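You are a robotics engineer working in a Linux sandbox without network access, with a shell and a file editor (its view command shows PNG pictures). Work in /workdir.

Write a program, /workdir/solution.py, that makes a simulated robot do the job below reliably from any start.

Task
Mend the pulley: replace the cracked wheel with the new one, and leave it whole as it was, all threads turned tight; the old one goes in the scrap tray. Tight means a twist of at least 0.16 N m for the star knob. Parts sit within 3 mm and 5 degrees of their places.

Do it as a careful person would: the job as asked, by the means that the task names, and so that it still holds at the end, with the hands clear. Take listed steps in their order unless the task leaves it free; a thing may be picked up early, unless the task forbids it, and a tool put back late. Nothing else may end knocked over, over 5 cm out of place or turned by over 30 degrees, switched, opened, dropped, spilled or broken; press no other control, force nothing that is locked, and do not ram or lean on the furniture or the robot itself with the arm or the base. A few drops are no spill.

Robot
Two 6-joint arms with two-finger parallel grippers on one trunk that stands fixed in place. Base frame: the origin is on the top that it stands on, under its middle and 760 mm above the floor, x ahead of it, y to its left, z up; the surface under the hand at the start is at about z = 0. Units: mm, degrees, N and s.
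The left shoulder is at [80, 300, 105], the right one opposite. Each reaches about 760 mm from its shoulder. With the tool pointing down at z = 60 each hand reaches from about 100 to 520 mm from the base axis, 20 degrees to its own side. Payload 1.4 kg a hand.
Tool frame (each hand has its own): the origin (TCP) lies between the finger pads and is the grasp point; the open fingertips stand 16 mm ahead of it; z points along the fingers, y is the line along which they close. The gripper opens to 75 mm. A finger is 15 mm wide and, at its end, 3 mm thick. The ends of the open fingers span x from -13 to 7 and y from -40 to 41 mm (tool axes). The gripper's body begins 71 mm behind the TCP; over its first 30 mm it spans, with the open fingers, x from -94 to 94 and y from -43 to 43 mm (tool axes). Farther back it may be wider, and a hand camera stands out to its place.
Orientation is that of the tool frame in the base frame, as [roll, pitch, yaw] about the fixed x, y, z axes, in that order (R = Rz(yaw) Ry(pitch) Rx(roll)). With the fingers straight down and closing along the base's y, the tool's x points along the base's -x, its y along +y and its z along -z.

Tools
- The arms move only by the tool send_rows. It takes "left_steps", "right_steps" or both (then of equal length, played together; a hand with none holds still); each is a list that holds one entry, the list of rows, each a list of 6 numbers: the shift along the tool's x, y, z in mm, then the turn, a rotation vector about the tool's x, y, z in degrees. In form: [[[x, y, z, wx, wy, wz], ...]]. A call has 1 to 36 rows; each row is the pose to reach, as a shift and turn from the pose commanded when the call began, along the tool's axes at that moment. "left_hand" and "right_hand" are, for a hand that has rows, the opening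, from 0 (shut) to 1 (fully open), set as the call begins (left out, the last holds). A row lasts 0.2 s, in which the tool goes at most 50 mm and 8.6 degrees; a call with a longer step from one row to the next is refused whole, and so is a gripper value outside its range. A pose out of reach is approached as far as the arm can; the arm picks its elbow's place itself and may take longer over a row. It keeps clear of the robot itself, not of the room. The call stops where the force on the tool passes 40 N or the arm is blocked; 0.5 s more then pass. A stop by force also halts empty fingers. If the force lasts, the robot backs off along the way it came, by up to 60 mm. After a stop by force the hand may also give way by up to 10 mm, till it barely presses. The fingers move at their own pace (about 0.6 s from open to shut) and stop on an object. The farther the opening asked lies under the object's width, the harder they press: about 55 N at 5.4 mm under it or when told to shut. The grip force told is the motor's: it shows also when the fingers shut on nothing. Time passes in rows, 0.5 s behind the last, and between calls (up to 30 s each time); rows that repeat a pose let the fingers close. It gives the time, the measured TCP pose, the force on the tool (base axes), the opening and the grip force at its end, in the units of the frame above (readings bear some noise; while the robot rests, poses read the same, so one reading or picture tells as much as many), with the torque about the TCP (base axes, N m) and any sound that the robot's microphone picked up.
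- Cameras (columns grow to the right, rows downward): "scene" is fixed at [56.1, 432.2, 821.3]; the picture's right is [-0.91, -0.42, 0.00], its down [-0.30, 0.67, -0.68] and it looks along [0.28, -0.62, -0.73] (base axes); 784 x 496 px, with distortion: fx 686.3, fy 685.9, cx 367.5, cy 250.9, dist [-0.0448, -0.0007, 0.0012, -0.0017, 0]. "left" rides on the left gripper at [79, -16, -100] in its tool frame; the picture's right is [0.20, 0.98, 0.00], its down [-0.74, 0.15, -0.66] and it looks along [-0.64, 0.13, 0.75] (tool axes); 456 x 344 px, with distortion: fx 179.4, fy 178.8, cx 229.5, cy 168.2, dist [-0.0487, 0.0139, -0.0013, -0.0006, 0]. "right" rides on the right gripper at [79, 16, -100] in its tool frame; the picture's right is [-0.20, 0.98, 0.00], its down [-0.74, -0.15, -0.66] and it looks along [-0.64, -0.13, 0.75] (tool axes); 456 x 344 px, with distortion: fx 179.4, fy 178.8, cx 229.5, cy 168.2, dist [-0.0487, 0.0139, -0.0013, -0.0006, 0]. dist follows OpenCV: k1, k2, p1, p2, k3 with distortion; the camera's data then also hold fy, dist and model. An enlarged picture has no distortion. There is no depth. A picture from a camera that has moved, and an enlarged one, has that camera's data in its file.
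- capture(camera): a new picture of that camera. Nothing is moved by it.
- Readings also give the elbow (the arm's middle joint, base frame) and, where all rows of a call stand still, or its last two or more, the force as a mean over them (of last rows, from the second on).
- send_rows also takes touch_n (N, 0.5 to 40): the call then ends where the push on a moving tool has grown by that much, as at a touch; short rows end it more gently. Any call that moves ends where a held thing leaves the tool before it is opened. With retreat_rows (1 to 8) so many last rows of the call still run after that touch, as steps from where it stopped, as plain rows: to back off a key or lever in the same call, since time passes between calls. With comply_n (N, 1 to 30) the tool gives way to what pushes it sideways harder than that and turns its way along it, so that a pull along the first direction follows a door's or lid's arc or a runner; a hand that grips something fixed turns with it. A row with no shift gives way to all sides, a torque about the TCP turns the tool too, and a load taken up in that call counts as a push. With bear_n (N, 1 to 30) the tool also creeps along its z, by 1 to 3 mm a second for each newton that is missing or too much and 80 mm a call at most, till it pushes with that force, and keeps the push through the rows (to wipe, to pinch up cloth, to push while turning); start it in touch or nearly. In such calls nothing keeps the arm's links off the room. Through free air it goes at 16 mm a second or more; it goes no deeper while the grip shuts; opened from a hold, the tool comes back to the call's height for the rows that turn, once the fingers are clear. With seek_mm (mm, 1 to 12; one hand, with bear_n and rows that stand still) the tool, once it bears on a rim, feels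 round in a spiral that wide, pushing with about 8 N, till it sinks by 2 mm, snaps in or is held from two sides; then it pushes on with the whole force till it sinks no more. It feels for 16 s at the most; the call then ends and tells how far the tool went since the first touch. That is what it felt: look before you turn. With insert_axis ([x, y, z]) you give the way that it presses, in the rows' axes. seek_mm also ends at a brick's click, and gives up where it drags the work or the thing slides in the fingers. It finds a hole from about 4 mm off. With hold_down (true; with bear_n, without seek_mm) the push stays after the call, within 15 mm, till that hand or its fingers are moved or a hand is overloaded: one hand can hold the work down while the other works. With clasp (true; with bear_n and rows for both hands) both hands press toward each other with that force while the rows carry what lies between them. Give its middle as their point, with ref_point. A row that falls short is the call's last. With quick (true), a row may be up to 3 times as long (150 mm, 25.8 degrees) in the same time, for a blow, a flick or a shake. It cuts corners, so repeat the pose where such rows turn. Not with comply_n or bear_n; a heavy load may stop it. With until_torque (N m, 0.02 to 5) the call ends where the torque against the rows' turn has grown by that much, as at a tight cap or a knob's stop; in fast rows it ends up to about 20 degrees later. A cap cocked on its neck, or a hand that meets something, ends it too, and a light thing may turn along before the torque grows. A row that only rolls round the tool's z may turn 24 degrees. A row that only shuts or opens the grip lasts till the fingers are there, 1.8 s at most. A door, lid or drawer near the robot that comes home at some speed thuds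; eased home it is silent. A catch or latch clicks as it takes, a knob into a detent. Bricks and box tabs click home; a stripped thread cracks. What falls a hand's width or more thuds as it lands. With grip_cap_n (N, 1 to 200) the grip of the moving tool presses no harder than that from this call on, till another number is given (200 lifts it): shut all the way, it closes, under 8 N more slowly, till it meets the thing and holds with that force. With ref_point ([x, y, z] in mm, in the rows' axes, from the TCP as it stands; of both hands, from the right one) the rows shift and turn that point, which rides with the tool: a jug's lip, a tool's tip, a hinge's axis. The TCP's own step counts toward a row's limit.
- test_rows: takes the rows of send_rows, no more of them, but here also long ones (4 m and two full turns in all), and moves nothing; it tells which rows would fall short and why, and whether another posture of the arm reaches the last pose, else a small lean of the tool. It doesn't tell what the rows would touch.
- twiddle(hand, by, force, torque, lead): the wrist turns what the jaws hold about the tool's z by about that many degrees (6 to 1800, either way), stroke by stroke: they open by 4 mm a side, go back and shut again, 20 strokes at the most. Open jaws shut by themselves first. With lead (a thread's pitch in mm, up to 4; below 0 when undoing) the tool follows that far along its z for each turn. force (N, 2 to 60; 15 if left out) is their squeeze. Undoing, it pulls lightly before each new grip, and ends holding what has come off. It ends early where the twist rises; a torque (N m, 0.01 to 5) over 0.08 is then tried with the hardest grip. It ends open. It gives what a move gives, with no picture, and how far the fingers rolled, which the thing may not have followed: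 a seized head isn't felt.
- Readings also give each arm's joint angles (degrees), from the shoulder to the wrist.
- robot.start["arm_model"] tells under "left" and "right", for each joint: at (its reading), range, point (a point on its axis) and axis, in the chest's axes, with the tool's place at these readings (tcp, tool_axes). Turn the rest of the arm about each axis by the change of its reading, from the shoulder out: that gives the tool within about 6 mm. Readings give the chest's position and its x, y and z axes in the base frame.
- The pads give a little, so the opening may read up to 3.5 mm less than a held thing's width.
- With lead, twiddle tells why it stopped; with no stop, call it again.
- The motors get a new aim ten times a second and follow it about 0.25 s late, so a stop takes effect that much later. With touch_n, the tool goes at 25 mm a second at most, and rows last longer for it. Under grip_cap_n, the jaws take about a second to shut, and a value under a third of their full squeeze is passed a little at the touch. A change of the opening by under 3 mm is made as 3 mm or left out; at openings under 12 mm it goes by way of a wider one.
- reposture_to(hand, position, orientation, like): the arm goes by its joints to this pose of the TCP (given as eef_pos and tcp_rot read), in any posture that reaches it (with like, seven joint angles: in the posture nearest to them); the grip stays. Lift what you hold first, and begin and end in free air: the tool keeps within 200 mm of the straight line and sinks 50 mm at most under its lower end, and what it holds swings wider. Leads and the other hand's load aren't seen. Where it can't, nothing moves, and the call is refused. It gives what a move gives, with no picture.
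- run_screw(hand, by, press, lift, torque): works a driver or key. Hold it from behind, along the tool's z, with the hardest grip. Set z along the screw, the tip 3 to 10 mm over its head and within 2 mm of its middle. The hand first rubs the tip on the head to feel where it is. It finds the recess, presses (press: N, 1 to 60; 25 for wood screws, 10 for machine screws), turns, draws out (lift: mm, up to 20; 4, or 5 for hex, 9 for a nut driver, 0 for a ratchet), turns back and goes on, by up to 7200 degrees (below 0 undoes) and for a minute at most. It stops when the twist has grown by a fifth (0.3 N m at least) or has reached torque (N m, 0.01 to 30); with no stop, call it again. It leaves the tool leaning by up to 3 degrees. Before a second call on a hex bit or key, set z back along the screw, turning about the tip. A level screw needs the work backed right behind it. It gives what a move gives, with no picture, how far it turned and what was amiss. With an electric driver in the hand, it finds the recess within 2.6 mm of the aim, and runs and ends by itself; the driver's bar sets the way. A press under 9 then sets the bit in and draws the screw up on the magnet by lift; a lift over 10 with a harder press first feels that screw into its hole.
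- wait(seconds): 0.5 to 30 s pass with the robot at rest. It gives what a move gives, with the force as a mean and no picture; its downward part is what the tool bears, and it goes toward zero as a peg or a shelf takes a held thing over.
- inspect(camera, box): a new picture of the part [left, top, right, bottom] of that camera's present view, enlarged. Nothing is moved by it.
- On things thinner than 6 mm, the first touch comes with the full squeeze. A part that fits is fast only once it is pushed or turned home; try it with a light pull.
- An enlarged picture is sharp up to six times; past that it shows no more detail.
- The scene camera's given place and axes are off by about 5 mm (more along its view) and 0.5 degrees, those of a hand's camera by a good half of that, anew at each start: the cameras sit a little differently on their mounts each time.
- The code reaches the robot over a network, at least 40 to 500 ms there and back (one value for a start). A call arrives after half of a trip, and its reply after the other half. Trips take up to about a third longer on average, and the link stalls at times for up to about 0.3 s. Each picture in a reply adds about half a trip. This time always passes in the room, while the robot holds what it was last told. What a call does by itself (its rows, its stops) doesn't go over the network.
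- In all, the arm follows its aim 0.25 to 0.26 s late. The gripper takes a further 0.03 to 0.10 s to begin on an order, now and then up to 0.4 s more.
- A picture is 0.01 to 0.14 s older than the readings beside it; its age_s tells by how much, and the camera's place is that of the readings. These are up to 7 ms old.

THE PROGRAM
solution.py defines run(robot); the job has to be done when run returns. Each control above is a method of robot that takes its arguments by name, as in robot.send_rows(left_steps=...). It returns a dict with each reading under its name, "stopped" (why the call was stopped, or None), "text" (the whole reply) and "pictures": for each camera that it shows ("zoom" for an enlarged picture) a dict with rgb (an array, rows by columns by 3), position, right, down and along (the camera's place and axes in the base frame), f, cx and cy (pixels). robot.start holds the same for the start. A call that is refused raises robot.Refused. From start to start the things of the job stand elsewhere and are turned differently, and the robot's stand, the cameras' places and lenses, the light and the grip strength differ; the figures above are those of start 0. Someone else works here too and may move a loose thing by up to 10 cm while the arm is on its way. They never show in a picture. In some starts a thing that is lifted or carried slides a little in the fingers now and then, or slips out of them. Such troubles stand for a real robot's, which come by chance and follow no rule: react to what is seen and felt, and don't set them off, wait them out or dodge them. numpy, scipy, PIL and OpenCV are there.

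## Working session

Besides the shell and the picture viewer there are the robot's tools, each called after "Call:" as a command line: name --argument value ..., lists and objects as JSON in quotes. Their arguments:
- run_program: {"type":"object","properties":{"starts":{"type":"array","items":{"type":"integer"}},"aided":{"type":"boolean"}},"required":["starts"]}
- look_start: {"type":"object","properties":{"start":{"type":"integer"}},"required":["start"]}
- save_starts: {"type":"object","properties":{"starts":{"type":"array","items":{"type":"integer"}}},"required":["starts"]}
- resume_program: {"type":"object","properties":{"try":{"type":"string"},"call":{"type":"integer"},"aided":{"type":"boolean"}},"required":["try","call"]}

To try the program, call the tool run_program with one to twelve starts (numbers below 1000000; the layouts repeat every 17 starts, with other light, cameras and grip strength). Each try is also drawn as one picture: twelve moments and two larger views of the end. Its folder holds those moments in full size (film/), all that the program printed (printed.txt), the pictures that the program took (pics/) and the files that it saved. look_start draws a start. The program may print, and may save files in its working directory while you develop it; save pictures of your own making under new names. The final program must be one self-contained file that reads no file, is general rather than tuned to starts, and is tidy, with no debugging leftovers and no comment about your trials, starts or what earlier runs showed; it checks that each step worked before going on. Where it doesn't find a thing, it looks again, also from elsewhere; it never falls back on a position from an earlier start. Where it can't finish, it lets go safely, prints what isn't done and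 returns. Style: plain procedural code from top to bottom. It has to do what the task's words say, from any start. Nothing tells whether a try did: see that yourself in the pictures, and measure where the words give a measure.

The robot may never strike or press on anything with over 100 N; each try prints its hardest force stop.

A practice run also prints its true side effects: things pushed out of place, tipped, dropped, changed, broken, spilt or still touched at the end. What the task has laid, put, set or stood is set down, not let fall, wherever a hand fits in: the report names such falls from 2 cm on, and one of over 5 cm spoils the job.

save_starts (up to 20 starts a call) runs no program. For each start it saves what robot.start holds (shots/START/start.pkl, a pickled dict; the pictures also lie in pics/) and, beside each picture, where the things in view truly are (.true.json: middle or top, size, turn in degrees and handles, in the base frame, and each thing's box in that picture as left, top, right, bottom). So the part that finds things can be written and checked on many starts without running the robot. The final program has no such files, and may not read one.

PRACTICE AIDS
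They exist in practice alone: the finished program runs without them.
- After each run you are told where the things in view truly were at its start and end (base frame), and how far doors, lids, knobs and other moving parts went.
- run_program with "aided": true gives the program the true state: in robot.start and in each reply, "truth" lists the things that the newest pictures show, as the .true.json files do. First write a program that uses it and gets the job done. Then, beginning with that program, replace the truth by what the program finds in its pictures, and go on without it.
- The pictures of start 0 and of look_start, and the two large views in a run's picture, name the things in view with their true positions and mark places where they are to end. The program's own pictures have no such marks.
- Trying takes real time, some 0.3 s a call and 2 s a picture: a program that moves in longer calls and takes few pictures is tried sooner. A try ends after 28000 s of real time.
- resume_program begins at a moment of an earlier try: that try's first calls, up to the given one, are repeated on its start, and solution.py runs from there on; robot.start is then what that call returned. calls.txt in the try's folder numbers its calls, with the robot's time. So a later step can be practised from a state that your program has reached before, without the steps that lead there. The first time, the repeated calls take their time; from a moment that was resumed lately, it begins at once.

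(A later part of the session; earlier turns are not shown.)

```bash
cd /workdir; cat src/e_arm.py src/c_parts.py src/k_knob.py; cat w/dev.py w/stress.py w/mk.sh
```

```text
# ---------------------------------------------------------------- arms
# Poses are true ones unless they are called "read": the two differ by the joints' zero
# errors, which calibrate() finds together with the hand cameras' mounts.

ARM = {}        # hand -> kinematics, calibration and commanded pose
CAMERA = {}     # camera -> its first picture
NOW = {}        # the robot and its newest readings
JOINTS = [0, 1, 3, 4, 5, 6]
OTHER = {'left': 'right', 'right': 'left'}


class Mishap(Exception):
    """Something went wrong that a new attempt may put right."""


def read_pose(hand):
    return pose(Rotation.from_euler('xyz', NOW[hand + '_tcp_rot'], degrees=True).as_matrix(), NOW[hand + '_eef_pos'])


def read_joints(hand):
    return np.array(NOW[hand + '_joint angles'], float)[JOINTS]


def camera_pose(pic):
    return pose(Rotation.from_matrix(np.c_[pic['right'], pic['down'], pic['along']]).as_matrix(), pic['position'])


def seen_from(pic, C):
    return dict(pic, position=C[:3, 3], right=C[:3, 0], down=C[:3, 1], along=C[:3, 2])


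def set_up(robot):
    NOW.update(robot.start, robot=robot)
    CAMERA.update(robot.start['pictures'])
    chest = pose(np.array(NOW['chest axes']).T, NOW['chest position'])
    for hand, model in robot.start['arm_model'].items():
        axes = np.array(model['axis'])[JOINTS] @ chest[:3, :3].T
        mount = inv(read_pose(hand)) @ camera_pose(robot.start['pictures'][hand])
        ARM[hand] = {
            'at': np.array(model['at'])[JOINTS], 'range': np.array(model['range'])[JOINTS],
            'points': apply(chest, np.array(model['point'])[JOINTS]), 'axes': axes / norm(axes, axis=1)[:, None],
            'tool': chest @ pose(Rotation.from_matrix(np.array(model['tool_axes']).T).as_matrix(), model['tcp']),
            'read mount': mount, 'mount': mount, 'zero': np.zeros(6), 'command': read_pose(hand)}


def forward(hand, q, jacobian=False):
    arm, T, axes, points = ARM[hand], np.eye(4), [], []
    for axis, point, angle in zip(arm['axes'], arm['points'], q - arm['at']):
        axes.append(T[:3, :3] @ axis)
        points.append(apply(T, point))
        R = turn(axis * angle)
        T = T @ pose(R, point - R @ point)
    T = T @ arm['tool']
    if not jacobian:
        return T
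    return T, np.vstack([np.radians(np.cross(axes, T[:3, 3] - np.array(points))).T, np.array(axes).T])


def foot(hand):
    return ARM[hand]['points'][0] * [1, 1, 0]


def bearing(hand, p):
    """Direction from the arm's foot to a point."""
    d = p - foot(hand)
    return np.degrees(np.arctan2(d[1], d[0]))


def solve(hand, T):
    """Joint angles for a pose, or None."""
    arm = ARM[hand]
    q, way = arm['at'].copy(), bearing(hand, T[:3, 3])
    q[0] = way * arm['axes'][0][2]
    q[5] = wrap(heading(T) - way) * arm['axes'][5][2]
    for _ in range(15):
        F, J = forward(hand, q, True)
        error = change(F, T)
        if np.abs(error).max() < 0.02:
            return q
        step = np.linalg.solve(J.T @ J + 1e-3 * np.eye(6), J.T @ error)
        q += step * min(1, 20 / np.abs(step).max())
    return None


def slack(hand, *poses):
    """Degrees left to the nearest joint limit, over all the poses."""
    low, high = ARM[hand]['range'].T
    least = 180
    for T in poses:
        q = solve(hand, T)
        if q is None:
            return -90
        least = min(least, (q - low).min(), (high - q).min(), q[2] - 20)
    return least


def correction(hand, q, zero):
    return forward(hand, q + zero) @ inv(forward(hand, q))


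def tool_pose(hand):
    return correction(hand, read_joints(hand), ARM[hand]['zero']) @ read_pose(hand)


def as_read(hand, T):
    q = solve(hand, T)
    if q is None:
        return inv(correction(hand, read_joints(hand), ARM[hand]['zero'])) @ T
    return forward(hand, q - ARM[hand]['zero'])


def aimed(hand):
    """The pose that the hand was last told to go to."""
    return correction(hand, read_joints(hand), ARM[hand]['zero']) @ ARM[hand]['command']


def send(hand, poses, gap=None, **options):
    """Play poses as rows; gap is the opening in mm. Returns why the hand stopped, or None."""
    if gap is not None:
        options[hand + '_hand'] = float(np.clip(gap / 75, 0, 1))
    rows = [ARM[hand]['command']]
    for T in poses:
        rows += between(rows[-1], as_read(hand, T), 45, 8.4)
    for first in range(1, len(rows), 36):
        reads = rows[first:first + 36]
        steps = [inv(ARM[hand]['command']) @ T for T in reads]
        options[hand + '_steps'] = [[np.r_[D[:3, 3], turn_of(D)].tolist() for D in steps]]
        NOW.update(NOW['robot'].send_rows(**options))
        stopped = NOW['stopped']
        ARM[hand]['command'] = read_pose(hand) if stopped or 'out of reach' in NOW['text'] else reads[-1]
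        if stopped and held_by(hand):
            pause(1)
        check_hold(hand)
        if stopped:
            return stopped
    return None


def move(hand, *poses, mm=25, degrees=6, rest=2, **options):
    """Go through the poses in straight lines, so many mm and degrees a row."""
    rows = [aimed(hand)]
    for T in poses:
        rows += between(rows[-1], T, mm, degrees)
    return send(hand, rows[1:] + rows[-1:] * rest, **options)


def grip(hand, gap, force=200):
    send(hand, [aimed(hand)] * 3, gap=gap, grip_cap_n=force)
    return NOW[hand + '_finger_gap']


def pause(seconds=0.5):
    NOW.update(NOW['robot'].wait(seconds=seconds))


def picture(camera, point, radius):
    """An enlarged picture of what lies within radius of a point."""
    view = CAMERA[camera]
    if camera in ARM:
        view = seen_from(view, tool_pose(camera) @ ARM[camera]['mount'])
    size = np.array(view['rgb'].shape[1::-1], float)
    middle = np.array([view['cx'], view['cy']])
    depth = max(30, (point - view['position']) @ view['along'])
    half = size * np.clip(view['f'] * max(radius, 40) / depth / size[1], 1 / 12, 0.5)
    centre = project(view, point) - middle
    centre *= 1 + view['dist'][0] * min(2, (norm(centre) / view['f']) ** 2)
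    centre = np.clip(middle + centre, half, size - half)
    box = np.rint(np.r_[centre - half, centre + half]).astype(int).tolist()
    pic = NOW['robot'].inspect(camera=camera, box=box)['pictures']['zoom']
    if camera not in ARM:
        return pic
    arm, q = ARM[camera], read_joints(camera)
    read = camera_pose(pic) @ inv(arm['read mount'])
    tool = correction(camera, q, arm['zero']) @ read
    return dict(seen_from(pic, tool @ arm['mount']), hand=camera, joints=q, read=read, tool=tool)


def calibrate(views, block):
    """Joint zeros and camera mounts from (picture, block pose in it) pairs; returns the block's pose, or None
    if the views disagree."""
    hands = sorted({pic['hand'] for pic, _ in views})
    sigma = np.r_[np.tile([2.0] * 6 + [3.0] * 3 + [0.35] * 3, len(hands)), 50, 50, 50]
    relative = [inv(camera_pose(pic)) @ T for pic, T in views]

    def unpack(x):
        arms = {h: (p[:6], pose(turn(p[9:]), p[6:9]) @ ARM[h]['read mount'])
                for h, p in zip(hands, x[:-3].reshape(-1, 12))}
        return arms, level([block[0, 3] + x[-3], block[1, 3] + x[-2], 0], yaw_of(block) + x[-1])

    def misfit(x):
        arms, B = unpack(x)
        out = [x / sigma]
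        for (pic, _), T in zip(views, relative):
            zero, mount = arms[pic['hand']]
            seen = correction(pic['hand'], pic['joints'], zero) @ pic['read'] @ mount @ T
            out.append(change(B, seen, [0, 0, 60]) / [0.6, 0.6, 0.6, 0.2, 0.2, 0.2])
        return np.concatenate(out)

    best = least_squares(misfit, np.zeros(len(sigma)), loss='soft_l1', f_scale=2, x_scale=sigma, max_nfev=15)
    if (norm(best.fun[len(sigma):].reshape(-1, 6), axis=1) > 10).sum() > 2:
        return None
    arms, B = unpack(best.x)
    for hand, (zero, mount) in arms.items():
        ARM[hand].update(zero=zero, mount=mount)
    return B
def post(x):
    return shape(rod(6.45, 12, 72, x, 0, [12, 72.2]), rod(4, 72, 81.5, x, 0, step=1.5), rim(circle(1.8, x), 85.2))


def fingers(gap):
    finger = np.array([[1, 0, 0, 8.5], [0, 0, 1, 17], [0, 0, -1, 80], [-1, 0, 1, 24], [0, -1, 0, 0.5 - gap / 2],
                       [0, 1, 0.25, 9 + gap / 2]])
    return shape({'solids': [finger, finger * [1, -1, 1, 1]]}, solid(oblong(87, 130, -31), -120, -53))


BLOCK = shape(slab(oblong(152, 100, r=12), 2.4, 11.5), rim(oblong(50.4, 11.3, 0, -41.7), 11.6, 2),
              rod(21.4, 2.5, 11.5, 0, 68, [11.5]), rim(circle(11, 0, 68), 12), post(58.1), post(-58.1),
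              rim(circle(11.7), 15.8), rod(4.95, 16, 94, step=2), rim(circle(3.95), 96.2))
COVER = shape(slab(oblong(140, 35.7), 0.2, 8), rim(circle(4.8, 58.2), 8), rim(circle(4.8, -58.2), 8), rim(circle(5.7), 8))
WHEEL = shape(rim(circle(44), 13.7), rim(circle(44), 30.3), solid(circle(43, n=24), 13.7, 30), rim(circle(35.6), 32),
              rod(14.85, 31, 43.3, rims=[43.3], step=2), rod(14.85, 0.7, 13, rims=[0.7], step=2),
              rim(circle(8.45), 44, 2), rim(circle(5.4), 44, 2))
SPACER = shape(rod(12.5, 0.7, 11.4, rims=[0.7, 11.4], step=1.5), rim(circle(5.8), 12, 1.5))
KNOB = shape(rod(10.8, 0, 14, rims=[0], step=1.5), rim(star(21.1, 1.97), 14.7, 1.5), rim(star(21.1, 1.97), 25.5, 1.5),
             solid(circle(19, n=12), 14.7, 26), rim(circle(5), 0, 1.5))
PARTS_TRAY = shape(rim(oblong(200, 300, r=10), 14, 6), rim(oblong(195, 295, r=7), 14.4, 6),
                   rim(oblong(7.5, 59.5, 32, -100), 14), rim(oblong(7.5, 59.5, -32, -100), 14),
                   rim(circle(4.5, 42.5, -25.5), 12.5), rim(circle(4.5, -42.5, -25.5), 12.5))
SCRAP_TRAY = shape(rim(oblong(170, 170, r=12), 33, 5), rim(oblong(164, 164, r=9), 34, 5))

# middle: height of its middle; top: height of its widest upper edges; radius: room it takes;
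# period: degrees after which it looks the same (0: round); paint: its colour and a ring (radius, height) that has it;
# seat: height of its underside on the axle; hold: height at which it is held; depth: how far the fingertips go past
# that; width: between the fingers; leans: how far the fingers may lean from its axis
THING = {
    'block': dict(form=BLOCK, middle=50, top=11.5, radius=90, period=360),
    'parts tray': dict(form=PARTS_TRAY, middle=14, top=14, radius=170, period=360),
    'scrap tray': dict(form=SCRAP_TRAY, middle=34, top=33.5, radius=115, period=90, paint=('orange', 70, 25)),
    'old wheel': dict(form=WHEEL, middle=22, top=31, radius=45, period=0, paint=('pale', 39, 31),
                      seat=16, hold=37, depth=1.5, width=29.5, leans=50),
    'new wheel': dict(form=WHEEL, middle=22, top=31, radius=45, period=0, paint=('blue', 39, 31),
                      seat=16, hold=37, depth=1.5, width=29.5, leans=50),
    'spacer': dict(form=SPACER, middle=6, top=11.5, radius=13, period=0, paint=('brass', 9, 12),
                   seat=60, hold=6, depth=2.5, width=25, leans=90),
    'cover': dict(form=COVER, middle=4, top=8, radius=72, period=180,
                  seat=72, hold=4, depth=7, width=36, leans=70),
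    'knob': dict(form=KNOB, middle=14, top=25.5, radius=23, period=60, paint=('red', 14, 26),
                 seat=81, hold=20, depth=11, width=43, leans=180)}
# hue, its spread, least and most saturation
PAINT = {'red': (2, 14, 0.45, 1), 'orange': (21, 11, 0.55, 1), 'brass': (43, 14, 0.45, 1), 'blue': (220, 25, 0.35, 1),
         'pale': (0, 180, 0, 0.45)}
AXLE_TOP, THREAD_TOP, PITCH = 96, 90, 1.5
TIP = np.array([1.0, 0, 16])        # the point between the fingertips, in the tool frame


# ---------------------------------------------------------------- the knob

def stance(hand):
    """Lean and half the sweep with which a hand can turn the knob and lift it off."""
    p = on_axle(THREAD_TOP)
    for swing in (60, 45, 30, 15):
        for lean in (20, 25, 30, 15):
            ends = [gripping('knob', level(p), bearing(hand, p) + turned, lean) for turned in (-swing, swing)]
            if slack(hand, *ends, *[raised(G, 28) for G in ends]) > 3:
                return lean, swing
    raise RuntimeError('the knob is out of reach')


def round_knob(hand, turned, lean):
    return gripping('knob', level(on_axle(SEATED['knob'])), bearing(hand, on_axle(0)) + turned, lean)


def regrip(hand, turned, lean, look, force):
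    """Let go of the knob, go round it and take it anew, if asked after a look at how high it stands."""
    start, angle = aimed(hand), wrap(bearing(hand, on_axle(0)) + turned - heading(aimed(hand)))
    poses = [spun(start, on_axle(0), a) for a in np.linspace(0, angle, int(abs(angle) / 8) + 2)[1:-1]]
    if send(hand, [start] * 4 + poses + [round_knob(hand, turned, lean)] * 3, gap=60, grip_cap_n=200):
        raise Mishap('the hand was stopped on its way round the knob')
    if look:
        SEATED['knob'] = height_on_axle(hand, 'knob')
        close_in(hand, round_knob(hand, turned, lean))
    clasp(hand, 'knob', force)


def twist(hand, angle, rate=8, torque=0.2):
    """Turn the knob in the fingers, following its thread. Returns whether its resistance ended the turn."""
    start, before = aimed(hand), heading(tool_pose(hand))
    poses = [raised(spun(start, on_axle(0), a), a * PITCH / 360)
             for a in np.linspace(0, angle, int(np.ceil(abs(angle) / rate)) + 1)[1:]]
    stopped = send(hand, poses + poses[-1:], until_torque=torque)
    SEATED['knob'] += wrap(heading(tool_pose(hand)) - before) * PITCH / 360
    return bool(stopped)


def unscrew(hand):
    """Undo the knob till it comes off in the hand."""
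    lean, swing = stance(hand)
    reach_for(hand, 'knob', round_knob(hand, -swing, lean))
    for count in range(2700 // swing):
        regrip(hand, -swing, lean, count % 5 == 0, SQUEEZE if count == 0 else 20)
        blocked = twist(hand, 2 * swing, 8 if count else 3.5, 0.45)
        if SEATED['knob'] > THREAD_TOP - 1.7:
            if draw_up(hand, 12, 8):
                note('knob', HELD, (hand, inv(tool_pose(hand)) @ raised(where('knob'), 12)))
                return
            if blocked:
                twist(hand, -swing)
    release(hand, 'knob', SEATED, SEATED['knob'])
    raise RuntimeError('the knob does not come off')


def tighten(hand, lean, swing, idle):
    """Turn the knob on in small steps till its resistance has risen well over that of the free thread."""
    regrip(hand, swing / 2, lean, True, SQUEEZE)
    start = aimed(hand)
    for angle in np.arange(1.5, swing, 1.5):
        move(hand, spun(start, on_axle(0), -angle))
        if NOW[hand + '_torque'][2] > idle + 0.27:
            return True
    return False


def screw_down(hand):
    """Run the knob down on the cover and turn it tight."""
    retire(OTHER[hand])
    (lean, swing), seat, idle = stance(hand), THING['knob']['seat'], []
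    reach_for(hand, 'knob', round_knob(hand, swing, lean))
    for count in range(2700 // swing):
        regrip(hand, swing, lean, count % 5 == 0, 20)
        if not twist(hand, -2 * swing, 3.5 if SEATED['knob'] < seat + 2 else 8):
            idle.append(NOW[hand + '_torque'][2])
        elif tighten(hand, lean, swing, np.median(idle or [0.1])):
            release(hand, 'knob', SEATED, SEATED['knob'])
            if height_on_axle(hand, 'knob') > seat + 2:
                raise RuntimeError('the knob is stuck above its seat')
            return True
    release(hand, 'knob', SEATED, SEATED['knob'])
    raise RuntimeError('the knob does not get tight')


# dev hooks
import pickle,time,traceback
np.set_printoptions(precision=1,suppress=True,linewidth=200)
LOG=[];DEV={'calls':0,'depth':0,'f':None};SENT=[]
def tr(*a):
    if DEV['f']: print(f"{DEV['calls']:4d} {NOW.get('t',0):6.1f}"+' '*(1+DEV['depth']),*a,file=DEV['f'],flush=True)
def untool(T):
    y,l,s=Rotation.from_matrix(T[:3,:3]@np.diag([-1.,1,-1])).as_euler('ZYX',degrees=True)
    return np.r_[T[:3,3],y,-l,s]
def short(a): return ' '.join(str(a).split())
def fmt(a):
    if isinstance(a,np.ndarray) and a.shape==(4,4):
        return short(untool(a)) if a[2,2]<0 else short(np.r_[a[:3,3],yaw_of(a),tilt_of(a)])
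    if isinstance(a,dict): return '{}'
    if isinstance(a,(float,np.floating)): return f'{a:.2f}'
    if isinstance(a,(list,tuple)): return '('+', '.join(fmt(x) for x in a[:4])+')'
    if callable(a): return a.__name__
    return short(a)
class Spy:
    def __init__(s,robot): s.r=robot;s.start=robot.start;s.Refused=robot.Refused
    def __getattr__(s,n):
        def f(**kw):
            r=getattr(s.r,n)(**kw);DEV['calls']+=1
            if n in('send_rows','wait'):
                extra=[l[:220] for l in r['text'].split('\n') if l and not l.startswith(('left_','right_','t:','chest','left joints allow','right joints allow'))]
                if extra: tr('!!',extra)
            return r
        return f
def traced(name,quiet=False):
    g=globals()[name]
    def f(*a,**k):
        if not quiet: tr(name,*[fmt(x) for x in a])
        DEV['depth']+=1
        try: r=g(*a,**k)
        except Mishap as e:
            DEV['depth']-=1
            if not getattr(e,'told',0): tr('MISHAP',e);e.told=1
            raise
        DEV['depth']-=1
        if r is not None: tr('=>',name,*([fmt(x) for x in a] if quiet else []),fmt(r))
        return r
    f.__name__=name;globals()[name]=f
_picture=picture
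def picture(camera,point,radius):
    p=_picture(camera,np.asarray(point,float),radius);p['id']=len(LOG)
    LOG.append(dict(pic=p,cam=camera,tag='',fits=[],state=(dict(PLACE),dict(SEATED),dict(HELD)),now={k:v for k,v in NOW.items() if k not in('robot','pictures','truth','arm_model')}));return p
def dump():
    for l in LOG: l['pic'].pop('smooth',None)
    pickle.dump(LOG,open('log.pkl','wb'));pickle.dump(ARM,open('arm.pkl','wb'));pickle.dump(SENT,open('sent.pkl','wb'))
_send=send
def send(hand,poses,gap=None,**o):
    before=read_pose(hand)
    try: return _send(hand,poses,gap,**o)
    finally:
        SENT.append((hand,before,ARM[hand]['command'].copy(),read_pose(hand),NOW[hand+'_ft_force'],NOW[hand+'_torque'],'',NOW['t']))
        tr('. '+hand[0],fmt(tool_pose(hand)),'e',short(change(aimed(hand),tool_pose(hand))),'F',*NOW[hand+'_ft_force'],'Tz',NOW[hand+'_torque'][2],'g',NOW[hand+'_finger_gap'])
_fit=fit
def fit(pic,form,guess,sigma,pivot,span,turns=(0,),others=()):
    T,q=_fit(pic,form,guess,sigma,pivot,span,turns,others)
    n=[k for k,v in THING.items() if v['form'] is form];n=n[0] if n else 'block'
    if 'id' in pic: LOG[pic['id']]['fits'].append((n,T,q,guess,dict(SEATED)))
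    tr(f"fit #{pic.get('id')} {pic.get('hand','scene')} {n} {q:.2f}",fmt(T),'d',short(change(guess,T,pivot)))
    return T,q
_painted=painted
def painted(pic,name,T):
    r=_painted(pic,name,T)
    if not r: tr('  not painted',name)
    return r
_best_of=best_of
def best_of(pic,name,poses):
    f=DEV['f'];DEV['f']=None
    try: r=_best_of(pic,name,poses)
    finally: DEV['f']=f
    tr('best_of',name,[pic['id']],*[f'{q:.2f} {short(middle_of(name,T))} t{tilt_of(T):.0f}' for q,T in r[:2]])
    if r: LOG[pic['id']]['fits']=[(name,r[0][1],r[0][0],r[0][1],dict(SEATED))]
    return r
for _n in 'find travel reach_for take set_down mount unscrew screw_down tighten close_in lower draw_up release twist'.split(): traced(_n)
for _n in 'watch height_on_axle calibrate stance examine grasp can_mount'.split(): traced(_n,True)
_persist=persist
def persist(step,*a):
    tr('STEP',step.__name__,*a)
    pause()
    pickle.dump(({k:globals()[k] for k in('ARM','PLACE','SEATED','HELD','LOST')},{c:{k:v for k,v in p.items() if k!='smooth'} for c,p in CAMERA.items()},DEV['calls'],DEV['step']),open(f"cp_{DEV['step']}.pkl",'wb'))
    DEV['step']+=1
    return _persist(globals()[step.__name__],*a)
_run=run
def run(robot):
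    DEV.update(f=open('trace.txt','w'),step=0);t0=time.time()
    try:
        if RESUME:
            st,cam,DEV['calls'],DEV['step']=pickle.load(open(RESUME,'rb'));CAMERA.update(cam)
            for k,v in st.items(): globals()[k].update(v)
            NOW.update(robot.start,robot=Spy(robot))
            try:
                for s in STEPS[DEV['step']:]: persist(*s[1:])
            except RuntimeError as e: print('Stopped',e)
            stand_back()
        else: _run(Spy(robot))
    except Exception: tr(traceback.format_exc());raise
    finally: dump();print('wall',round(time.time()-t0),'t',NOW['t'],'calls',DEV['calls'])
RESUME=None


# practice only: the hand lets go of a carried part once per carry, to exercise the recovery
DROP={'rng':None,'step':-1,'left':None,'last':None}
CHANCE=0.7
_send2=send
def send(hand,poses,gap=None,**o):
    if DROP['rng'] is None: DROP['rng']=np.random.default_rng(int(CAMERA['scene']['rgb'].sum())%100000)
    if DROP['step']!=DEV['step']:
        DROP['step']=DEV['step'];DROP['left']=DROP['rng'].uniform(15,90) if DROP['rng'].random()<CHANCE else None
    if not held_by(hand) or DROP['left'] is None or gap is not None: return _send2(hand,poses,gap,**o)
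    last,out=aimed(hand),[]
    for T in poses:
        d=norm(T[:3,3]-last[:3,3])
        if d>DROP['left']:
            out.append(nudged(last,change(last,T)*DROP['left']/d,last[:3,3]));DROP['left']=None
            name=held_by(hand)[0]
            _send2(hand,out,gap,**o)
            tr('DROP',name,fmt(where(name)))
            still={hand+'_steps':[[[0]*6]*3]}
            NOW['robot'].send_rows(**still,**{hand+'_hand':min(1,(THING[name]['width']+8)/75)})
            return _send2(hand,[aimed(hand)]*3,0)
        DROP['left']-=d;out.append(T);last=T
    return _send2(hand,poses,gap,**o)
#!/bin/bash
# mk.sh [experiment.py] : program + dev hooks + experiment
cd /workdir; cat src/[a-y]_*.py w/dev.py "$@" > solution.py; cat src/[a-y]_*.py > w/core.py
```

```bash
cd /workdir; for s in 116 121 125; do echo "=== $s"; cat runs/017_start$s/printed.txt | head -30; done; grep -n "MISHAP\|DROP\|STEP" runs/017_start125/trace.txt | head -40
```

```text
=== 116
Trying again: the knob slipped out of the fingers.
Trying again: the knob is not upright yet.
Trying again: the knob is not where it was.
Trying again: the knob is not where it was.
Trying again: the cover slipped out of the fingers.
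Trying again: the cover is not where it was.
Trying again: the cover is not under the fingers.
Trying again: the cover is not under the fingers.
Trying again: the cover is not under the fingers.
Trying again: the cover is not under the fingers.
Trying again: the cover is not under the fingers.
Trying again: the cover is not under the fingers.
Trying again: the cover is not under the fingers.
Trying again: the cover is not under the fingers.
Trying again: the cover is not under the fingers.
Trying again: the cover is not under the fingers.
Trying again: the cover is not under the fingers.
Trying again: the cover is not under the fingers.
Stopped: too many attempts have failed. Not done: take the cover off; take the spacer off; put the old wheel in the scrap tray; fit the new wheel; fit the spacer; fit the cover; set the knob on; turn the knob tight; check the scrap tray.
wall 1877 t 974.4 calls 431
=== 121
Trying again: the knob slipped out of the fingers.
Trying again: the knob is not under the fingers.
Trying again: the knob is not upright yet.
Trying again: the knob is not upright yet.
Trying again: the cover slipped out of the fingers.
Trying again: the cover is not under the fingers.
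Trying again: the cover is not under the fingers.
Trying again: the cover is not under the fingers.
Trying again: the cover is not under the fingers.
Trying again: the cover is not under the fingers.
Trying again: the cover is not under the fingers.
Trying again: the cover is not under the fingers.
Trying again: the cover is not under the fingers.
Trying again: the cover is not under the fingers.
Trying again: the cover is not under the fingers.
Trying again: the cover is not under the fingers.
Trying again: the cover is not under the fingers.
Trying again: the cover is not under the fingers.
Stopped: too many attempts have failed. Not done: take the cover off; take the spacer off; put the old wheel in the scrap tray; fit the new wheel; fit the spacer; fit the cover; set the knob on; turn the knob tight; check the scrap tray.
wall 2091 t 1112.5 calls 418
=== 125
Trying again: the knob slipped out of the fingers.
Trying again: the knob is not under the fingers.
Trying again: the knob is not under the fingers.
Trying again: the knob is not under the fingers.
Trying again: the knob is not under the fingers.
Trying again: the knob is not under the fingers.
Trying again: the knob is not under the fingers.
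Trying again: the knob is not under the fingers.
Trying again: the knob is not under the fingers.
Trying again: the knob is not under the fingers.
Trying again: the knob is not under the fingers.
Trying again: the knob is not under the fingers.
Trying again: the knob is not under the fingers.
Trying again: the knob is not under the fingers.
Stopped: too many attempts have failed. Not done: take the knob off; take the cover off; take the spacer off; put the old wheel in the scrap tray; fit the new wheel; fit the spacer; fit the cover; set the knob on; turn the knob tight; check the scrap tray.
wall 1485 t 733.8 calls 325
6:   0    0.0  STEP survey
69:  38   92.1  STEP look_round
105:  54  132.5  STEP bring left knob parts tray
269: 151  425.1    DROP knob [ 243.3 64.7 114.8 -129.3 0.7]
271: 154  433.5   MISHAP the knob slipped out of the fingers
299: 166  458.6   MISHAP the knob is not under the fingers
333: 180  482.8   MISHAP the knob is not under the fingers
365: 193  504.6   MISHAP the knob is not under the fingers
397: 206  527.6   MISHAP the knob is not under the fingers
429: 219  550.0   MISHAP the knob is not under the fingers
463: 233  574.2   MISHAP the knob is not under the fingers
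495: 246  597.0   MISHAP the knob is not under the fingers
527: 259  619.7   MISHAP the knob is not under the fingers
561: 273  643.4   MISHAP the knob is not under the fingers
591: 285  664.7   MISHAP the knob is not under the fingers
623: 298  687.0   MISHAP the knob is not under the fingers
655: 311  709.7   MISHAP the knob is not under the fingers
687: 324  732.1   MISHAP the knob is not under the fingers
```

```bash
cd /workdir; sed -n 269,333p runs/017_start125/trace.txt | cut -c1-220; echo; grep -n "MISHAP\|DROP" runs/017_start116/trace.txt | head -12;  grep -n "MISHAP\|DROP" runs/017_start121/trace.txt | head -12
```

```text
 151  425.1    DROP knob [ 243.3 64.7 114.8 -129.3 0.7]
 154  433.5    . l [240.4 63.2 139.8 -13.4 20. 0.3] e [-1.8 0.5 -0.1 0.2 -0.1 0.2] F -0.4 1.2 0.0 Tz 0.02 g 0.0
 154  433.5   MISHAP the knob slipped out of the fingers
 154  433.5  find knob
 154  433.5   travel left [188.4 133.8 170. -52.3 20. -0. ] 75
 155  436.4    . l [189.1 133. 170. -51.6 20.3 0.3] e [ 0.7 -0.8 -0. -0.1 -0.4 0.7] F 0.4 -1.1 0.4 Tz 0.04 g 74.8
 157  436.4    best_of knob [35] 0.83 [147.1 104.4 13.7] t179 0.55 [147.1 104.5 1.5] t0
 157  436.4    travel left [ 63.4 135.8 170. -20.9 20. -0. ] 75
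 158  442.7     . l [ 59.9 136.6 169.7 -21.4 19.8 -0.2] e [-3.6 1. -0.4 -0. 0.3 -0.5] F 1.2 1.4 -1.2 Tz 0.01 g 74.8
 159  442.7    best_of knob [36] 0.87 [145.2 103.3 16.3] t179 0.86 [145.2 103.3 16.4] t179
 159  442.7   => examine left knob [139.5 121.6 31. 0. 0. ] [145.4 103.3 30.3 -13. -0.9 -0.2]
 159  442.7  take left knob
 159  442.7   => grasp left knob (19.26, [ 142.4 100.4 21.2 -133.5 -39.4 -0.8])
 159  442.7   reach_for left knob [ 142.4 100.4 21.2 -133.5 -39.4 -0.8]
 159  442.7    travel left [ 142.4 100.4 21.2 -133.5 -39.4 -0.8] 65
 160  442.7     !! ["left hand out of reach, approached as far as the arm can: row 14 (row 14: the arm would meet the robot's body; short by 5.0 mm and 4.0 degrees)"]
 160  451.9     . l [117. 114.2 75.6 -93.4 -22.5 13.7] e [0. 0. 0. 0. 0. 0.] F 0.7 1.3 -0.6 Tz 0.02 g 65.0
 161  451.9    fit #37 left knob 0.90 [143.9 105.4 28.9 -13.6 -0.6 0. ] d [-1.4 2.1 -1.4 0.2 -0.3 -0.7]
 161  451.9    close_in left [ 141. 102.5 19.8 -133.5 -39.4 -0.8]
 162  451.9     !! ["left hand out of reach, approached as far as the arm can: row 3 (row 3: the arm would meet the robot's body; short by 5.0 mm and 4.0 degrees)"]
 162  454.2     . l [ 121.9 111.8 68.2 -100.5 -26.8 11.9] e [0. 0. 0. 0. 0. 0.] F 0.1 2.1 0.7 Tz 0.02 g 65.0
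 163  454.2     !! ["left hand out of reach, approached as far as the arm can: row 1 (row 1: the arm would meet the robot's body; short by 5.0 mm and 4.0 degrees)"]
 163  455.3     . l [ 122. 111.7 68.2 -100.6 -26.8 11.9] e [0. 0. 0. 0. 0. 0.] F 0.9 1.8 0.5 Tz 0.03 g 65.0
 164  455.3     !! ["left hand out of reach, approached as far as the arm can: row 1 (row 1: the arm would meet the robot's body; short by 5.0 mm and 4.0 degrees)"]
 164  456.4     . l [ 122. 111.7 68.2 -100.6 -26.8 11.9] e [0. 0. 0. 0. 0. 0.] F 1.2 2.1 -0.7 Tz 0.07 g 65.0
 165  456.4     !! ["left hand out of reach, approached as far as the arm can: row 1 (row 1: the arm would meet the robot's body; short by 5.0 mm and 4.0 degrees)"]
 165  457.5     . l [ 122. 111.6 68.2 -100.6 -26.8 11.9] e [0. 0. 0. 0. 0. 0.] F 0.2 1.9 0.7 Tz 0.07 g 65.0
 166  457.5     !! ["left hand out of reach, approached as far as the arm can: row 1 (row 1: the arm would meet the robot's body; short by 5.0 mm and 4.0 degrees)"]
 166  458.6     . l [ 122. 111.5 68.2 -100.6 -26.8 11.9] e [0. 0. 0. 0. 0. 0.] F 0.3 1.4 0.0 Tz 0.02 g 65.0
 166  458.6    => close_in 46.66
 166  458.6   MISHAP the knob is not under the fingers
 166  458.6  find knob
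 166  458.6   travel left [109.4 185.3 170. -66.6 20. 0. ] 75
 167  458.6    !! ["left hand out of reach, approached as far as the arm can: row 1 (row 1: the arm would meet the robot's body; short by 22.0 mm and 0.0 degrees)"]
 167  459.7    . l [ 121.9 110.8 68.2 -100.9 -26.7 11.9] e [0. 0. 0. 0. 0. 0.] F 0.1 1.2 -0.3 Tz 0.0 g 75.0
 168  459.7   travel left [109.4 185.3 170. -66.6 20. 0. ] 75
 169  459.7    !! ['left hand out of reach, approached as far as the arm can: row 3 (row 3: joint 4 at its end (1 is at the shoulder); short by 23.0 mm and 0.0 degrees)']
 169  461.8    . l [ 121.5 108. 115.4 -101.2 -26. 12. ] e [0. 0. 0. 0. 0. 0.] F 0.2 -0.4 -1.1 Tz -0.02 g 75.0
 170  461.8    best_of knob [39] 0.80 [144.6 105.2 14.4] t180 0.80 [144.6 105.2 14.5] t179
 170  461.8    travel left [ 61.9 135.8 170. -21.5 20. 0. ] 75
 171  461.8     !! ['left hand out of reach, approached as far as the arm can: row 1 (row 1: joint 4 at its end (1 is at the shoulder); short by 12.0 mm and 0.0 degrees)']
 171  465.8     . l [ 121.8 108.6 116.4 -101.2 -26.2 12. ] e [0. 0. 0. 0. 0. 0.] F -0.3 -0.1 -0.9 Tz 0.03 g 75.0
 172  465.8    best_of knob [40] 0.81 [145.1 105.1 14.9] t180 0.81 [145.1 105.1 14.9] t180
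 172  465.8   => examine left knob [132.8 113. 31. 0. 0. ] [145.1 105. 28.9 -13.4 -0.3 0.3]
 172  465.8  take left knob
 172  465.8   => grasp left knob (19.21, [ 142.3 102.2 19.8 -133.8 -40.1 -0.5])
 172  465.8   reach_for left knob [ 142.3 102.2 19.8 -133.8 -40.1 -0.5]
 172  465.8    travel left [ 142.3 102.2 19.8 -133.8 -40.1 -0.5] 65
 173  465.8     !! ['left hand out of reach, approached as far as the arm can: row 2 (row 2: joint 4 at its end (1 is at the shoulder); short by 3.0 mm and 3.0 degrees)']
 173  472.7     . l [ 123.9 108.4 116. -103.7 -27.3 11.7] e [0. 0. 0. 0. 0. 0.] F 0.4 0.8 0.6 Tz 0.0 g 64.0
 174  472.7    fit #41 left knob 0.83 [144.5 105. 28.6 -13.6 -0.4 0.2] d [-0.7 -0. -0.3 -0.1 0.1 -0.2]
 174  472.7    close_in left [ 141.6 102.2 19.5 -133.8 -40.1 -0.5]
 175  477.0     . l [ 137.2 106.2 70.8 -124.2 -37.4 3.5] e [0.9 2.3 3.5 0.8 0.1 0.2] F 0.2 0.3 1.3 Tz 0.04 g 64.0
 176  477.0     !! ["left hand out of reach, approached as far as the arm can: row 3 (row 3: the arm would meet the robot's body; short by 7.0 mm and 2.0 degrees)"]
 176  478.5     . l [ 137.9 105.2 64.5 -125.6 -37.7 2.9] e [0. 0. 0. 0. 0. 0.] F 0.5 -0.3 0.5 Tz -0.02 g 64.0
 177  478.5     !! ["left hand out of reach, approached as far as the arm can: row 1 (row 1: the arm would meet the robot's body; short by 5.0 mm and 1.0 degrees)"]
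 177  479.6     . l [ 138. 105.2 64.5 -125.6 -37.7 2.9] e [0. 0. 0. 0. 0. 0.] F 0.4 0.3 0.2 Tz 0.0 g 64.0
 178  479.6     !! ["left hand out of reach, approached as far as the arm can: row 1 (row 1: the arm would meet the robot's body; short by 4.0 mm and 1.0 degrees)"]
 178  480.7     . l [ 138. 105.2 64.5 -125.6 -37.8 2.8] e [0. 0. 0. 0. 0. 0.] F 0.3 0.0 0.7 Tz 0.06 g 64.0
 179  480.7     !! ["left hand out of reach, approached as far as the arm can: row 1 (row 1: the arm would meet the robot's body; short by 5.0 mm and 1.0 degrees)"]
 179  481.8     . l [ 138. 105.2 64.4 -125.7 -37.8 2.8] e [0. 0. 0. 0. 0. 0.] F 0.3 0.4 1.6 Tz 0.01 g 64.0
 180  481.8     !! ["left hand out of reach, approached as far as the arm can: row 1 (row 1: the arm would meet the robot's body; short by 4.0 mm and 1.0 degrees)"]
 180  482.8     . l [ 138. 105.3 64.4 -125.7 -37.8 2.8] e [0. 0. 0. 0. 0. 0.] F -0.2 -0.2 1.2 Tz 0.04 g 64.0
 180  482.8    => close_in 44.47
 180  482.8   MISHAP the knob is not under the fingers

266: 149  408.3    DROP knob [ 210.8 65.8 111.5 -100.4 0.7]
268: 152  416.6   MISHAP the knob slipped out of the fingers
323: 187  480.6  MISHAP the knob is not upright yet
338: 194  498.1   MISHAP the knob is not where it was
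353: 201  516.5   MISHAP the knob is not where it was
442: 260  621.9    DROP cover [196.4 25. 120.2 -91.4 0.5]
444: 263  628.6   MISHAP the cover slipped out of the fingers
460: 270  645.1   MISHAP the cover is not where it was
492: 284  673.5   MISHAP the cover is not under the fingers
524: 298  701.0   MISHAP the cover is not under the fingers
553: 310  724.0   MISHAP the cover is not under the fingers
585: 324  752.8   MISHAP the cover is not under the fingers
273: 156  434.4    DROP knob [ 291.7 57.6 116.2 -123.4 0.9]
275: 159  443.4   MISHAP the knob slipped out of the fingers
308: 175  485.8   MISHAP the knob is not under the fingers
363: 211  567.8  MISHAP the knob is not upright yet
422: 250  645.5  MISHAP the knob is not upright yet
458: 272  694.1    DROP cover [ 282.2 38.2 118.8 -108.3 0.6]
460: 275  701.4   MISHAP the cover slipped out of the fingers
482: 285  730.3   MISHAP the cover is not under the fingers
505: 296  761.3   MISHAP the cover is not under the fingers
528: 307  792.6   MISHAP the cover is not under the fingers
551: 318  824.2   MISHAP the cover is not under the fingers
574: 329  855.3   MISHAP the cover is not under the fingers
```

```bash
cd /workdir; sed -n 442,524p runs/017_start116/trace.txt | cut -c1-220; echo; sed -n 458,505p runs/017_start121/trace.txt | cut -c1-220
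```

```text
 260  621.9    DROP cover [196.4 25. 120.2 -91.4 0.5]
 263  628.6    . l [196.8 26.5 132.3 -91.1 19.8 0.1] e [ 0.9 -2.7 -2.1 0.1 -0.2 0.2] F 0.1 -1.0 0.8 Tz 0.0 g 0.0
 263  628.6   MISHAP the cover slipped out of the fingers
 263  628.6  find cover
 263  628.6   travel left [156.3 105.5 170. -63.6 20. -0. ] 75
 264  631.3    . l [156.5 101.9 168.7 -64. 20.5 -0.2] e [ 0.1 -3.5 -1.4 -0.6 -0.1 -0.4] F 1.1 -1.0 0.8 Tz -0.05 g 74.6
 265  631.3   best_of cover [56] 0.97 [105.2 46.8 0.1] t1 0.97 [105.2 46.8 -0. ] t1
 266  631.3    best_of cover [57] 0.98 [105.5 46.8 0.3] t1 0.97 [105.5 46.8 0.1] t1
 266  631.3    travel left [ 31.6 98.2 170. -34.8 20. -0. ] 75
 267  638.9     . l [ 31.5 101.1 169. -35.4 19.5 -0.2] e [ 0.1 3. -0.6 0.2 0.5 -0.7] F 0.8 0.9 -1.6 Tz -0.06 g 74.6
 268  638.9    best_of cover [58] 0.95 [105.5 43.9 8. ] t1 0.95 [105.6 43.9 7.8] t1
 268  638.9   => examine left cover [105.1 46.8 -3.9 103.4 1.3] [105.4 43.9 4. 104. 1.1]
 268  638.9  take left cover
 268  638.9   => grasp left cover (0.33, [105.1 46. 21.8 -75.7 19.7 -1.1])
 268  638.9   reach_for left cover [105.1 46. 21.8 -75.7 19.7 -1.1]
 268  638.9    travel left [105.1 46. 21.8 -75.7 19.7 -1.1] 58
 269  645.1     . l [106.8 47.4 62.7 -75.3 19.2 -0.6] e [ 1.7 1.4 -0.2 0.7 -0.3 0.5] F -1.1 0.6 0.4 Tz 0.05 g 59.7
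 270  645.1    fit #59 left cover 0.40 [100.2 69.8 3.9 106.7 2. ] d [-5.1 25.8 -0.1 -0.3 0.9 2.7]
 270  645.1   MISHAP the cover is not where it was
 270  645.1  find cover
 270  645.1   travel left [ 89.7 132.6 170. -79.9 20. -0. ] 75
 271  649.2    . l [ 90.3 128.9 173. -79.7 20.3 0.6] e [ 0.4 -4. 2.8 -0.3 -0.5 0.5] F -0.1 -1.8 1.3 Tz 0.01 g 74.6
 272  649.2   best_of cover [60] 0.95 [62.2 79.2 0.8] t4 0.94 [62.2 79.1 0.5] t4
 273  649.2    best_of cover [61] 0.95 [62.4 79.1 0.9] t3 0.95 [62.4 79.1 0.8] t3
 273  649.2    travel left [ 26. 130.4 170. -34.7 20. 0. ] 75
 274  657.4     . l [ 23.5 131.9 167.5 -35.2 19.5 0. ] e [-2.6 1.8 -2.4 0.3 0.4 -0.4] F 1.0 0.8 -2.0 Tz -0.02 g 74.6
 275  657.4    best_of cover [62] 0.39 [49.2 82.7 27.7] t11 0.39 [46.1 89.4 30. ] t12
 275  657.4    travel left [ 83.7 171.2 170. -79.5 20. 0. ] 75
 276  662.3     . l [ 85.6 171.2 171.2 -79.2 20.1 0.3] e [ 2. -0. 1.2 -0.1 -0.3 0.4] F 0.3 -1.2 0.0 Tz 0.03 g 74.6
 277  662.3    best_of cover [63] 0.87 [64.2 78.7 -0.2] t3 0.87 [64.2 78.7 -0.2] t3
 277  662.3   => examine left cover [ 62. 79.1 -3.2 106.6 3.6] [ 64. 78.6 -4.2 106.6 2.9]
 277  662.3  take left cover
 277  662.3   => grasp left cover (0.98, [ 64. 81. 12.5 -72.4 20.8 -3. ])
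 277  662.3   reach_for left cover [ 64. 81. 12.5 -72.4 20.8 -3. ]
 277  662.3    travel left [ 64. 81. 12.5 -72.4 20.8 -3. ] 58
 278  662.3     !! ["left hand out of reach, approached as far as the arm can: row 11 (row 11: the arm would meet the robot's body; short by 10.0 mm and 1.0 degrees)"]
 278  668.1     . l [ 65.8 93.5 44.7 -73.9 20.2 -2.4] e [0. 0. 0. 0. 0. 0.] F 0.1 0.0 0.5 Tz -0.03 g 57.1
 279  668.1    fit #64 left cover 0.99 [ 59. 82.1 -0.2 106.3 1. ] d [-5.1 3.4 3.9 1. -1.6 -0.2]
 279  668.1    close_in left [ 58.9 84.5 16.4 -72.6 20.8 -3. ]
 280  668.1     !! ["left hand out of reach, approached as far as the arm can: row 2 (row 2: the arm would meet the robot's body; short by 6.0 mm and 0.0 degrees)"]
 280  669.8     . l [ 65.4 91.7 43.3 -73.7 20.4 -2.6] e [0. 0. 0. 0. 0. 0.] F 0.5 -0.1 1.4 Tz -0.02 g 57.1
 281  669.8     !! ["left hand out of reach, approached as far as the arm can: row 1 (row 1: the arm would meet the robot's body; short by 4.0 mm and 0.0 degrees)"]
 281  670.7     . l [ 65.4 91.7 43.2 -73.7 20.4 -2.6] e [0. 0. 0. 0. 0. 0.] F 1.1 -0.1 0.5 Tz -0.08 g 57.1
 282  670.7     !! ["left hand out of reach, approached as far as the arm can: row 1 (row 1: the arm would meet the robot's body; short by 4.0 mm and 0.0 degrees)"]
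 282  671.6     . l [ 65.3 91.7 43.1 -73.7 20.4 -2.6] e [0. 0. 0. 0. 0. 0.] F 0.9 0.5 0.2 Tz -0.04 g 57.1
 283  671.6     !! ["left hand out of reach, approached as far as the arm can: row 1 (row 1: the arm would meet the robot's body; short by 5.0 mm and 0.0 degrees)"]
 283  672.5     . l [ 65.3 91.7 43.1 -73.7 20.4 -2.6] e [0. 0. 0. 0. 0. 0.] F 0.3 0.7 0.0 Tz -0.02 g 57.1
 284  672.5     !! ["left hand out of reach, approached as far as the arm can: row 1 (row 1: the arm would meet the robot's body; short by 5.0 mm and 0.0 degrees)"]
 284  673.5     . l [ 65.2 91.8 43. -73.7 20.4 -2.6] e [0. 0. 0. 0. 0. 0.] F 1.1 -0.4 0.4 Tz 0.02 g 57.1
 284  673.5    => close_in 26.57
 284  673.5   MISHAP the cover is not under the fingers
 284  673.5  find cover
 284  673.5   travel left [ 83.7 170.6 170. -79.6 20. -0. ] 75
 285  677.3    . l [ 83.6 168.3 168.1 -78.8 20.4 0.1] e [-0.4 -2.2 -1.9 -0.4 -0.1 0.8] F -0.2 0.6 -1.0 Tz 0.05 g 75.0
 286  677.3   best_of cover [65] 0.98 [63.8 79.6 1.4] t3 0.97 [63.8 79.4 1.1] t3
 287  677.3    best_of cover [66] 0.91 [64.2 78.9 0.8] t3 0.91 [64.2 78.8 0.7] t3
 287  677.3    travel left [ 26. 130.2 170. -34.7 20. 0. ] 75
 288  684.9     . l [ 24.3 130.1 170.6 -34.4 19.9 -0.6] e [-1.8 -0. 0.7 -0.4 0.4 0.1] F 1.5 0.1 -1.0 Tz -0.01 g 75.0
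 289  684.9    best_of cover [67] 0.41 [50.1 82.1 26.6] t11 0.38 [47. 88.9 28.9] t12
 289  684.9    travel left [ 83.7 170.6 170. -79.6 20. 0. ] 75
 290  690.0     . l [ 85.1 172.1 169.5 -78.6 20.1 0.5] e [ 1.5 1.5 -0.3 -0.1 -0.5 1.2] F -0.4 -0.1 0.3 Tz 0.04 g 75.0
 291  690.0    best_of cover [68] 0.90 [64.2 78.7 0.1] t3 0.90 [64.2 78.7 0.1] t3
 291  690.0   => examine left cover [ 63.6 79.5 -2.6 106.5 2.6] [ 64. 78.6 -3.9 106.4 2.7]
 291  690.0  take left cover
 291  690.0   => grasp left cover (0.94, [ 63.9 81. 12.9 -72.6 20.7 -2.8])
 291  690.0   reach_for left cover [ 63.9 81. 12.9 -72.6 20.7 -2.8]
 291  690.0    travel left [ 63.9 81. 12.9 -72.6 20.7 -2.8] 58
 292  690.0     !! ["left hand out of reach, approached as far as the arm can: row 11 (row 11: the arm would meet the robot's body; short by 11.0 mm and 1.0 degrees)"]
 292  695.6     . l [ 65.4 91.9 46.6 -73.2 20.4 -2.5] e [0. 0. 0. 0. 0. 0.] F 0.7 0.1 2.2 Tz -0.02 g 57.0
 293  695.6    fit #69 left cover 0.99 [ 58.8 82.3 0.1 106.3 0.9] d [-5.3 3.6 4. 0.9 -1.5 -0.1]
 293  695.6    close_in left [ 58.6 84.6 16.9 -72.7 20.7 -2.8]
 294  695.6     !! ["left hand out of reach, approached as far as the arm can: row 2 (row 2: the arm would meet the robot's body; short by 6.0 mm and 0.0 degrees)"]
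 294  697.2     . l [ 65.2 89.7 44.7 -73.1 20.6 -2.5] e [0. 0. 0. 0. 0. 0.] F 0.0 0.7 0.9 Tz -0.03 g 57.0
 295  697.2     !! ["left hand out of reach, approached as far as the arm can: row 1 (row 1: the arm would meet the robot's body; short by 4.0 mm and 0.0 degrees)"]
 295  698.2     . l [ 65.2 89.7 44.6 -73.1 20.6 -2.5] e [0. 0. 0. 0. 0. 0.] F 0.8 0.8 1.0 Tz -0.04 g 57.0
 296  698.2     !! ["left hand out of reach, approached as far as the arm can: row 1 (row 1: the arm would meet the robot's body; short by 4.0 mm and 0.0 degrees)"]
 296  699.1     . l [ 65.2 89.8 44.6 -73.1 20.6 -2.5] e [0. 0. 0. 0. 0. 0.] F 0.2 0.5 0.1 Tz -0.05 g 57.0
 297  699.1     !! ["left hand out of reach, approached as far as the arm can: row 1 (row 1: the arm would meet the robot's body; short by 4.0 mm and 0.0 degrees)"]
 297  700.0     . l [ 65.2 89.8 44.5 -73.1 20.6 -2.5] e [0. 0. 0. 0. 0. 0.] F 0.0 0.1 -0.4 Tz -0.04 g 57.0
 298  700.0     !! ["left hand out of reach, approached as far as the arm can: row 1 (row 1: the arm would meet the robot's body; short by 4.0 mm and 0.0 degrees)"]
 298  701.0     . l [ 65.2 89.9 44.4 -73.1 20.6 -2.5] e [0. 0. 0. 0. 0. 0.] F 0.2 -0.5 1.4 Tz -0.05 g 57.0
 298  701.0    => close_in 27.52
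 298  701.0   MISHAP the cover is not under the fingers

 272  694.1    DROP cover [ 282.2 38.2 118.8 -108.3 0.6]
 275  701.4    . l [ 283.3 40.2 132.5 -108.1 20. -0.1] e [-0.8 -0.7 -2.3 0.5 -0.6 -0.8] F 0.9 -0.8 0.3 Tz -0.05 g 0.0
 275  701.4   MISHAP the cover slipped out of the fingers
 275  701.4  find cover
 275  701.4   travel left [224.5 106.6 170. -49.6 20. -0. ] 75
 276  705.0    . l [224.9 102.6 169.6 -51.1 20.7 0.6] e [ 0.3 -4. -0.4 -0.2 -0.8 -1.3] F 1.8 -0.6 0.6 Tz -0.03 g 75.1
 277  705.0   best_of cover [56] 0.99 [248.1 49.8 10.5] t26 0.99 [248.1 49.8 10.5] t26
 278  705.0    best_of cover [57] 1.00 [248.6 49.8 10.1] t27 1.00 [248.6 49.8 10.1] t27
 278  705.0    travel left [159.4 62.3 170. -8. 20. 0. ] 75
 279  713.9     . l [157.2 64.8 167.5 -9.2 20.2 0. ] e [-2.3 2.5 -2.4 -0. -0.2 -1.2] F 0.1 0.7 -1.4 Tz -0.05 g 75.1
 280  713.9    best_of cover [58] 0.80 [247.7 49.1 12.2] t23 0.79 [251.9 48. 8.5] t38
 280  713.9   => examine left cover [249.7 49.2 6.9 68.7 26.4] [249.1 48.5 8.5 68.1 23. ]
 280  713.9  take left cover
 280  713.9   => grasp left cover (42.25, [ 245. 51.8 20.4 -117.9 14.5 23.8])
 280  713.9   => grasp right cover (42.69, [243.4 47.1 19.9 80.7 26.7 -25.9])
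 280  713.9   reach_for left cover [ 245. 51.8 20.4 -117.9 14.5 23.8]
 280  713.9    travel left [ 245. 51.8 20.4 -117.9 14.5 23.8] 58
 281  722.5     . l [ 245.9 52.6 117.4 -117.9 13.9 24.1] e [ 0.9 0.8 0.9 0.4 -0.6 0.1] F -2.0 1.4 -1.5 Tz 0.01 g 58.0
 282  722.5    fit #59 left cover 1.00 [248.5 49.4 7.9 68.8 22.1] d [-0.6 0.8 -0.6 1. 0.5 0.8]
 282  722.5    close_in left [ 244.3 52.5 19.8 -117.1 14.5 23.8]
 283  726.5     . l [ 246.1 53.3 69.6 -117.7 13.8 23.6] e [ 1.3 0.8 0.9 0.7 -0.6 -0.3] F 0.4 0.3 0.7 Tz -0.01 g 58.0
 284  728.8     . l [ 249.1 56.2 48.6 -117.2 13. 25.2] e [ 5.7 4.2 5. 1.2 -2.4 0.1] F -5.4 4.7 12.7 Tz 0.11 g 58.0
 285  730.3     . l [ 249.6 55.9 49.2 -117.3 13. 25.4] e [ 6.1 3.8 2.6 1.1 -2.5 0.1] F -2.8 3.8 4.9 Tz 0.07 g 58.0
 285  730.3    => close_in 29.55
 285  730.3   MISHAP the cover is not under the fingers
 285  730.3  find cover
 285  730.3   travel left [194.4 121.3 170. -53. 20. 0. ] 75
 286  734.5    . l [191.4 116.7 166.8 -54.5 20.7 1.5] e [-3.1 -4.6 -3.2 0.2 -1.5 -1. ] F 0.8 -1.0 -0.6 Tz 0.02 g 75.1
 287  734.5   best_of cover [60] 0.91 [250.1 48.8 8.6] t32 0.90 [250.2 48.7 8.4] t32
 288  734.5    best_of cover [61] 0.98 [248.9 49.7 10.1] t25 0.84 [250.9 48.4 8. ] t32
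 288  734.5    travel left [159.8 62.2 170. -7.9 20. -0. ] 75
 289  743.5     . l [155.4 62.9 169.2 -9.2 20.3 -0.1] e [-4.4 0.7 -0.8 -0.1 -0.2 -1.2] F 0.1 1.7 -0.5 Tz -0.04 g 75.1
 290  743.5    best_of cover [62] 0.80 [251.8 48.1 9. ] t39 0.80 [247.8 49.2 12.5] t23
 290  743.5   => examine left cover [252. 47.9 5.3 67.9 32.3] [254.2 47.3 5.9 70.1 38.7]
 290  743.5  take left cover
 290  743.5   => grasp left cover (46.20, [ 246.3 49.6 16.1 -113. 2.3 38.7])
 290  743.5   => grasp right cover (45.86, [246.5 50. 16.1 73.3 5.5 -38.9])
 290  743.5   reach_for left cover [ 246.3 49.6 16.1 -113. 2.3 38.7]
 290  743.5    travel left [ 246.3 49.6 16.1 -113. 2.3 38.7] 58
 291  751.6     . l [ 248.6 50.8 110. -112.8 1.6 39.1] e [ 2.3 1.2 1.7 0.5 -0.7 0.2] F 0.8 -2.0 0.3 Tz 0.07 g 57.1
 292  751.6    fit #63 left cover 0.99 [248.8 49.5 9.4 68.8 32.7] d [-5. 2.2 3.7 0. 6.3 -1.2]
 292  751.6    close_in left [ 241.4 52. 19.8 -114.2 2.3 38.7]
 293  755.7     . l [ 244.6 52.1 65.9 -113.7 2.4 38.9] e [ 1. 0.5 1. 0.2 -0.7 0.2] F -0.9 0.6 1.4 Tz 0.01 g 57.1
 294  758.0     . l [ 242.3 51.1 43.3 -114.1 2.3 38.9] e [ 1. -0.5 1.4 0.2 -0.7 0.2] F -0.1 1.0 2.0 Tz 0.03 g 57.1
 295  759.8     . l [ 248.2 51.7 39.8 -113.8 1. 41.4] e [ 7.5 -0.7 9.7 0.3 -3.5 0.5] F -5.9 2.0 15.2 Tz 0.05 g 56.5
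 296  761.3     . l [ 248.2 51.5 40.9 -113.9 1.1 41.5] e [ 7.4 -1. 7.8 0.1 -3.5 0.4] F -2.4 2.1 5.9 Tz 0.03 g 56.8
 296  761.3    => close_in 21.65
 296  761.3   MISHAP the cover is not under the fingers
```

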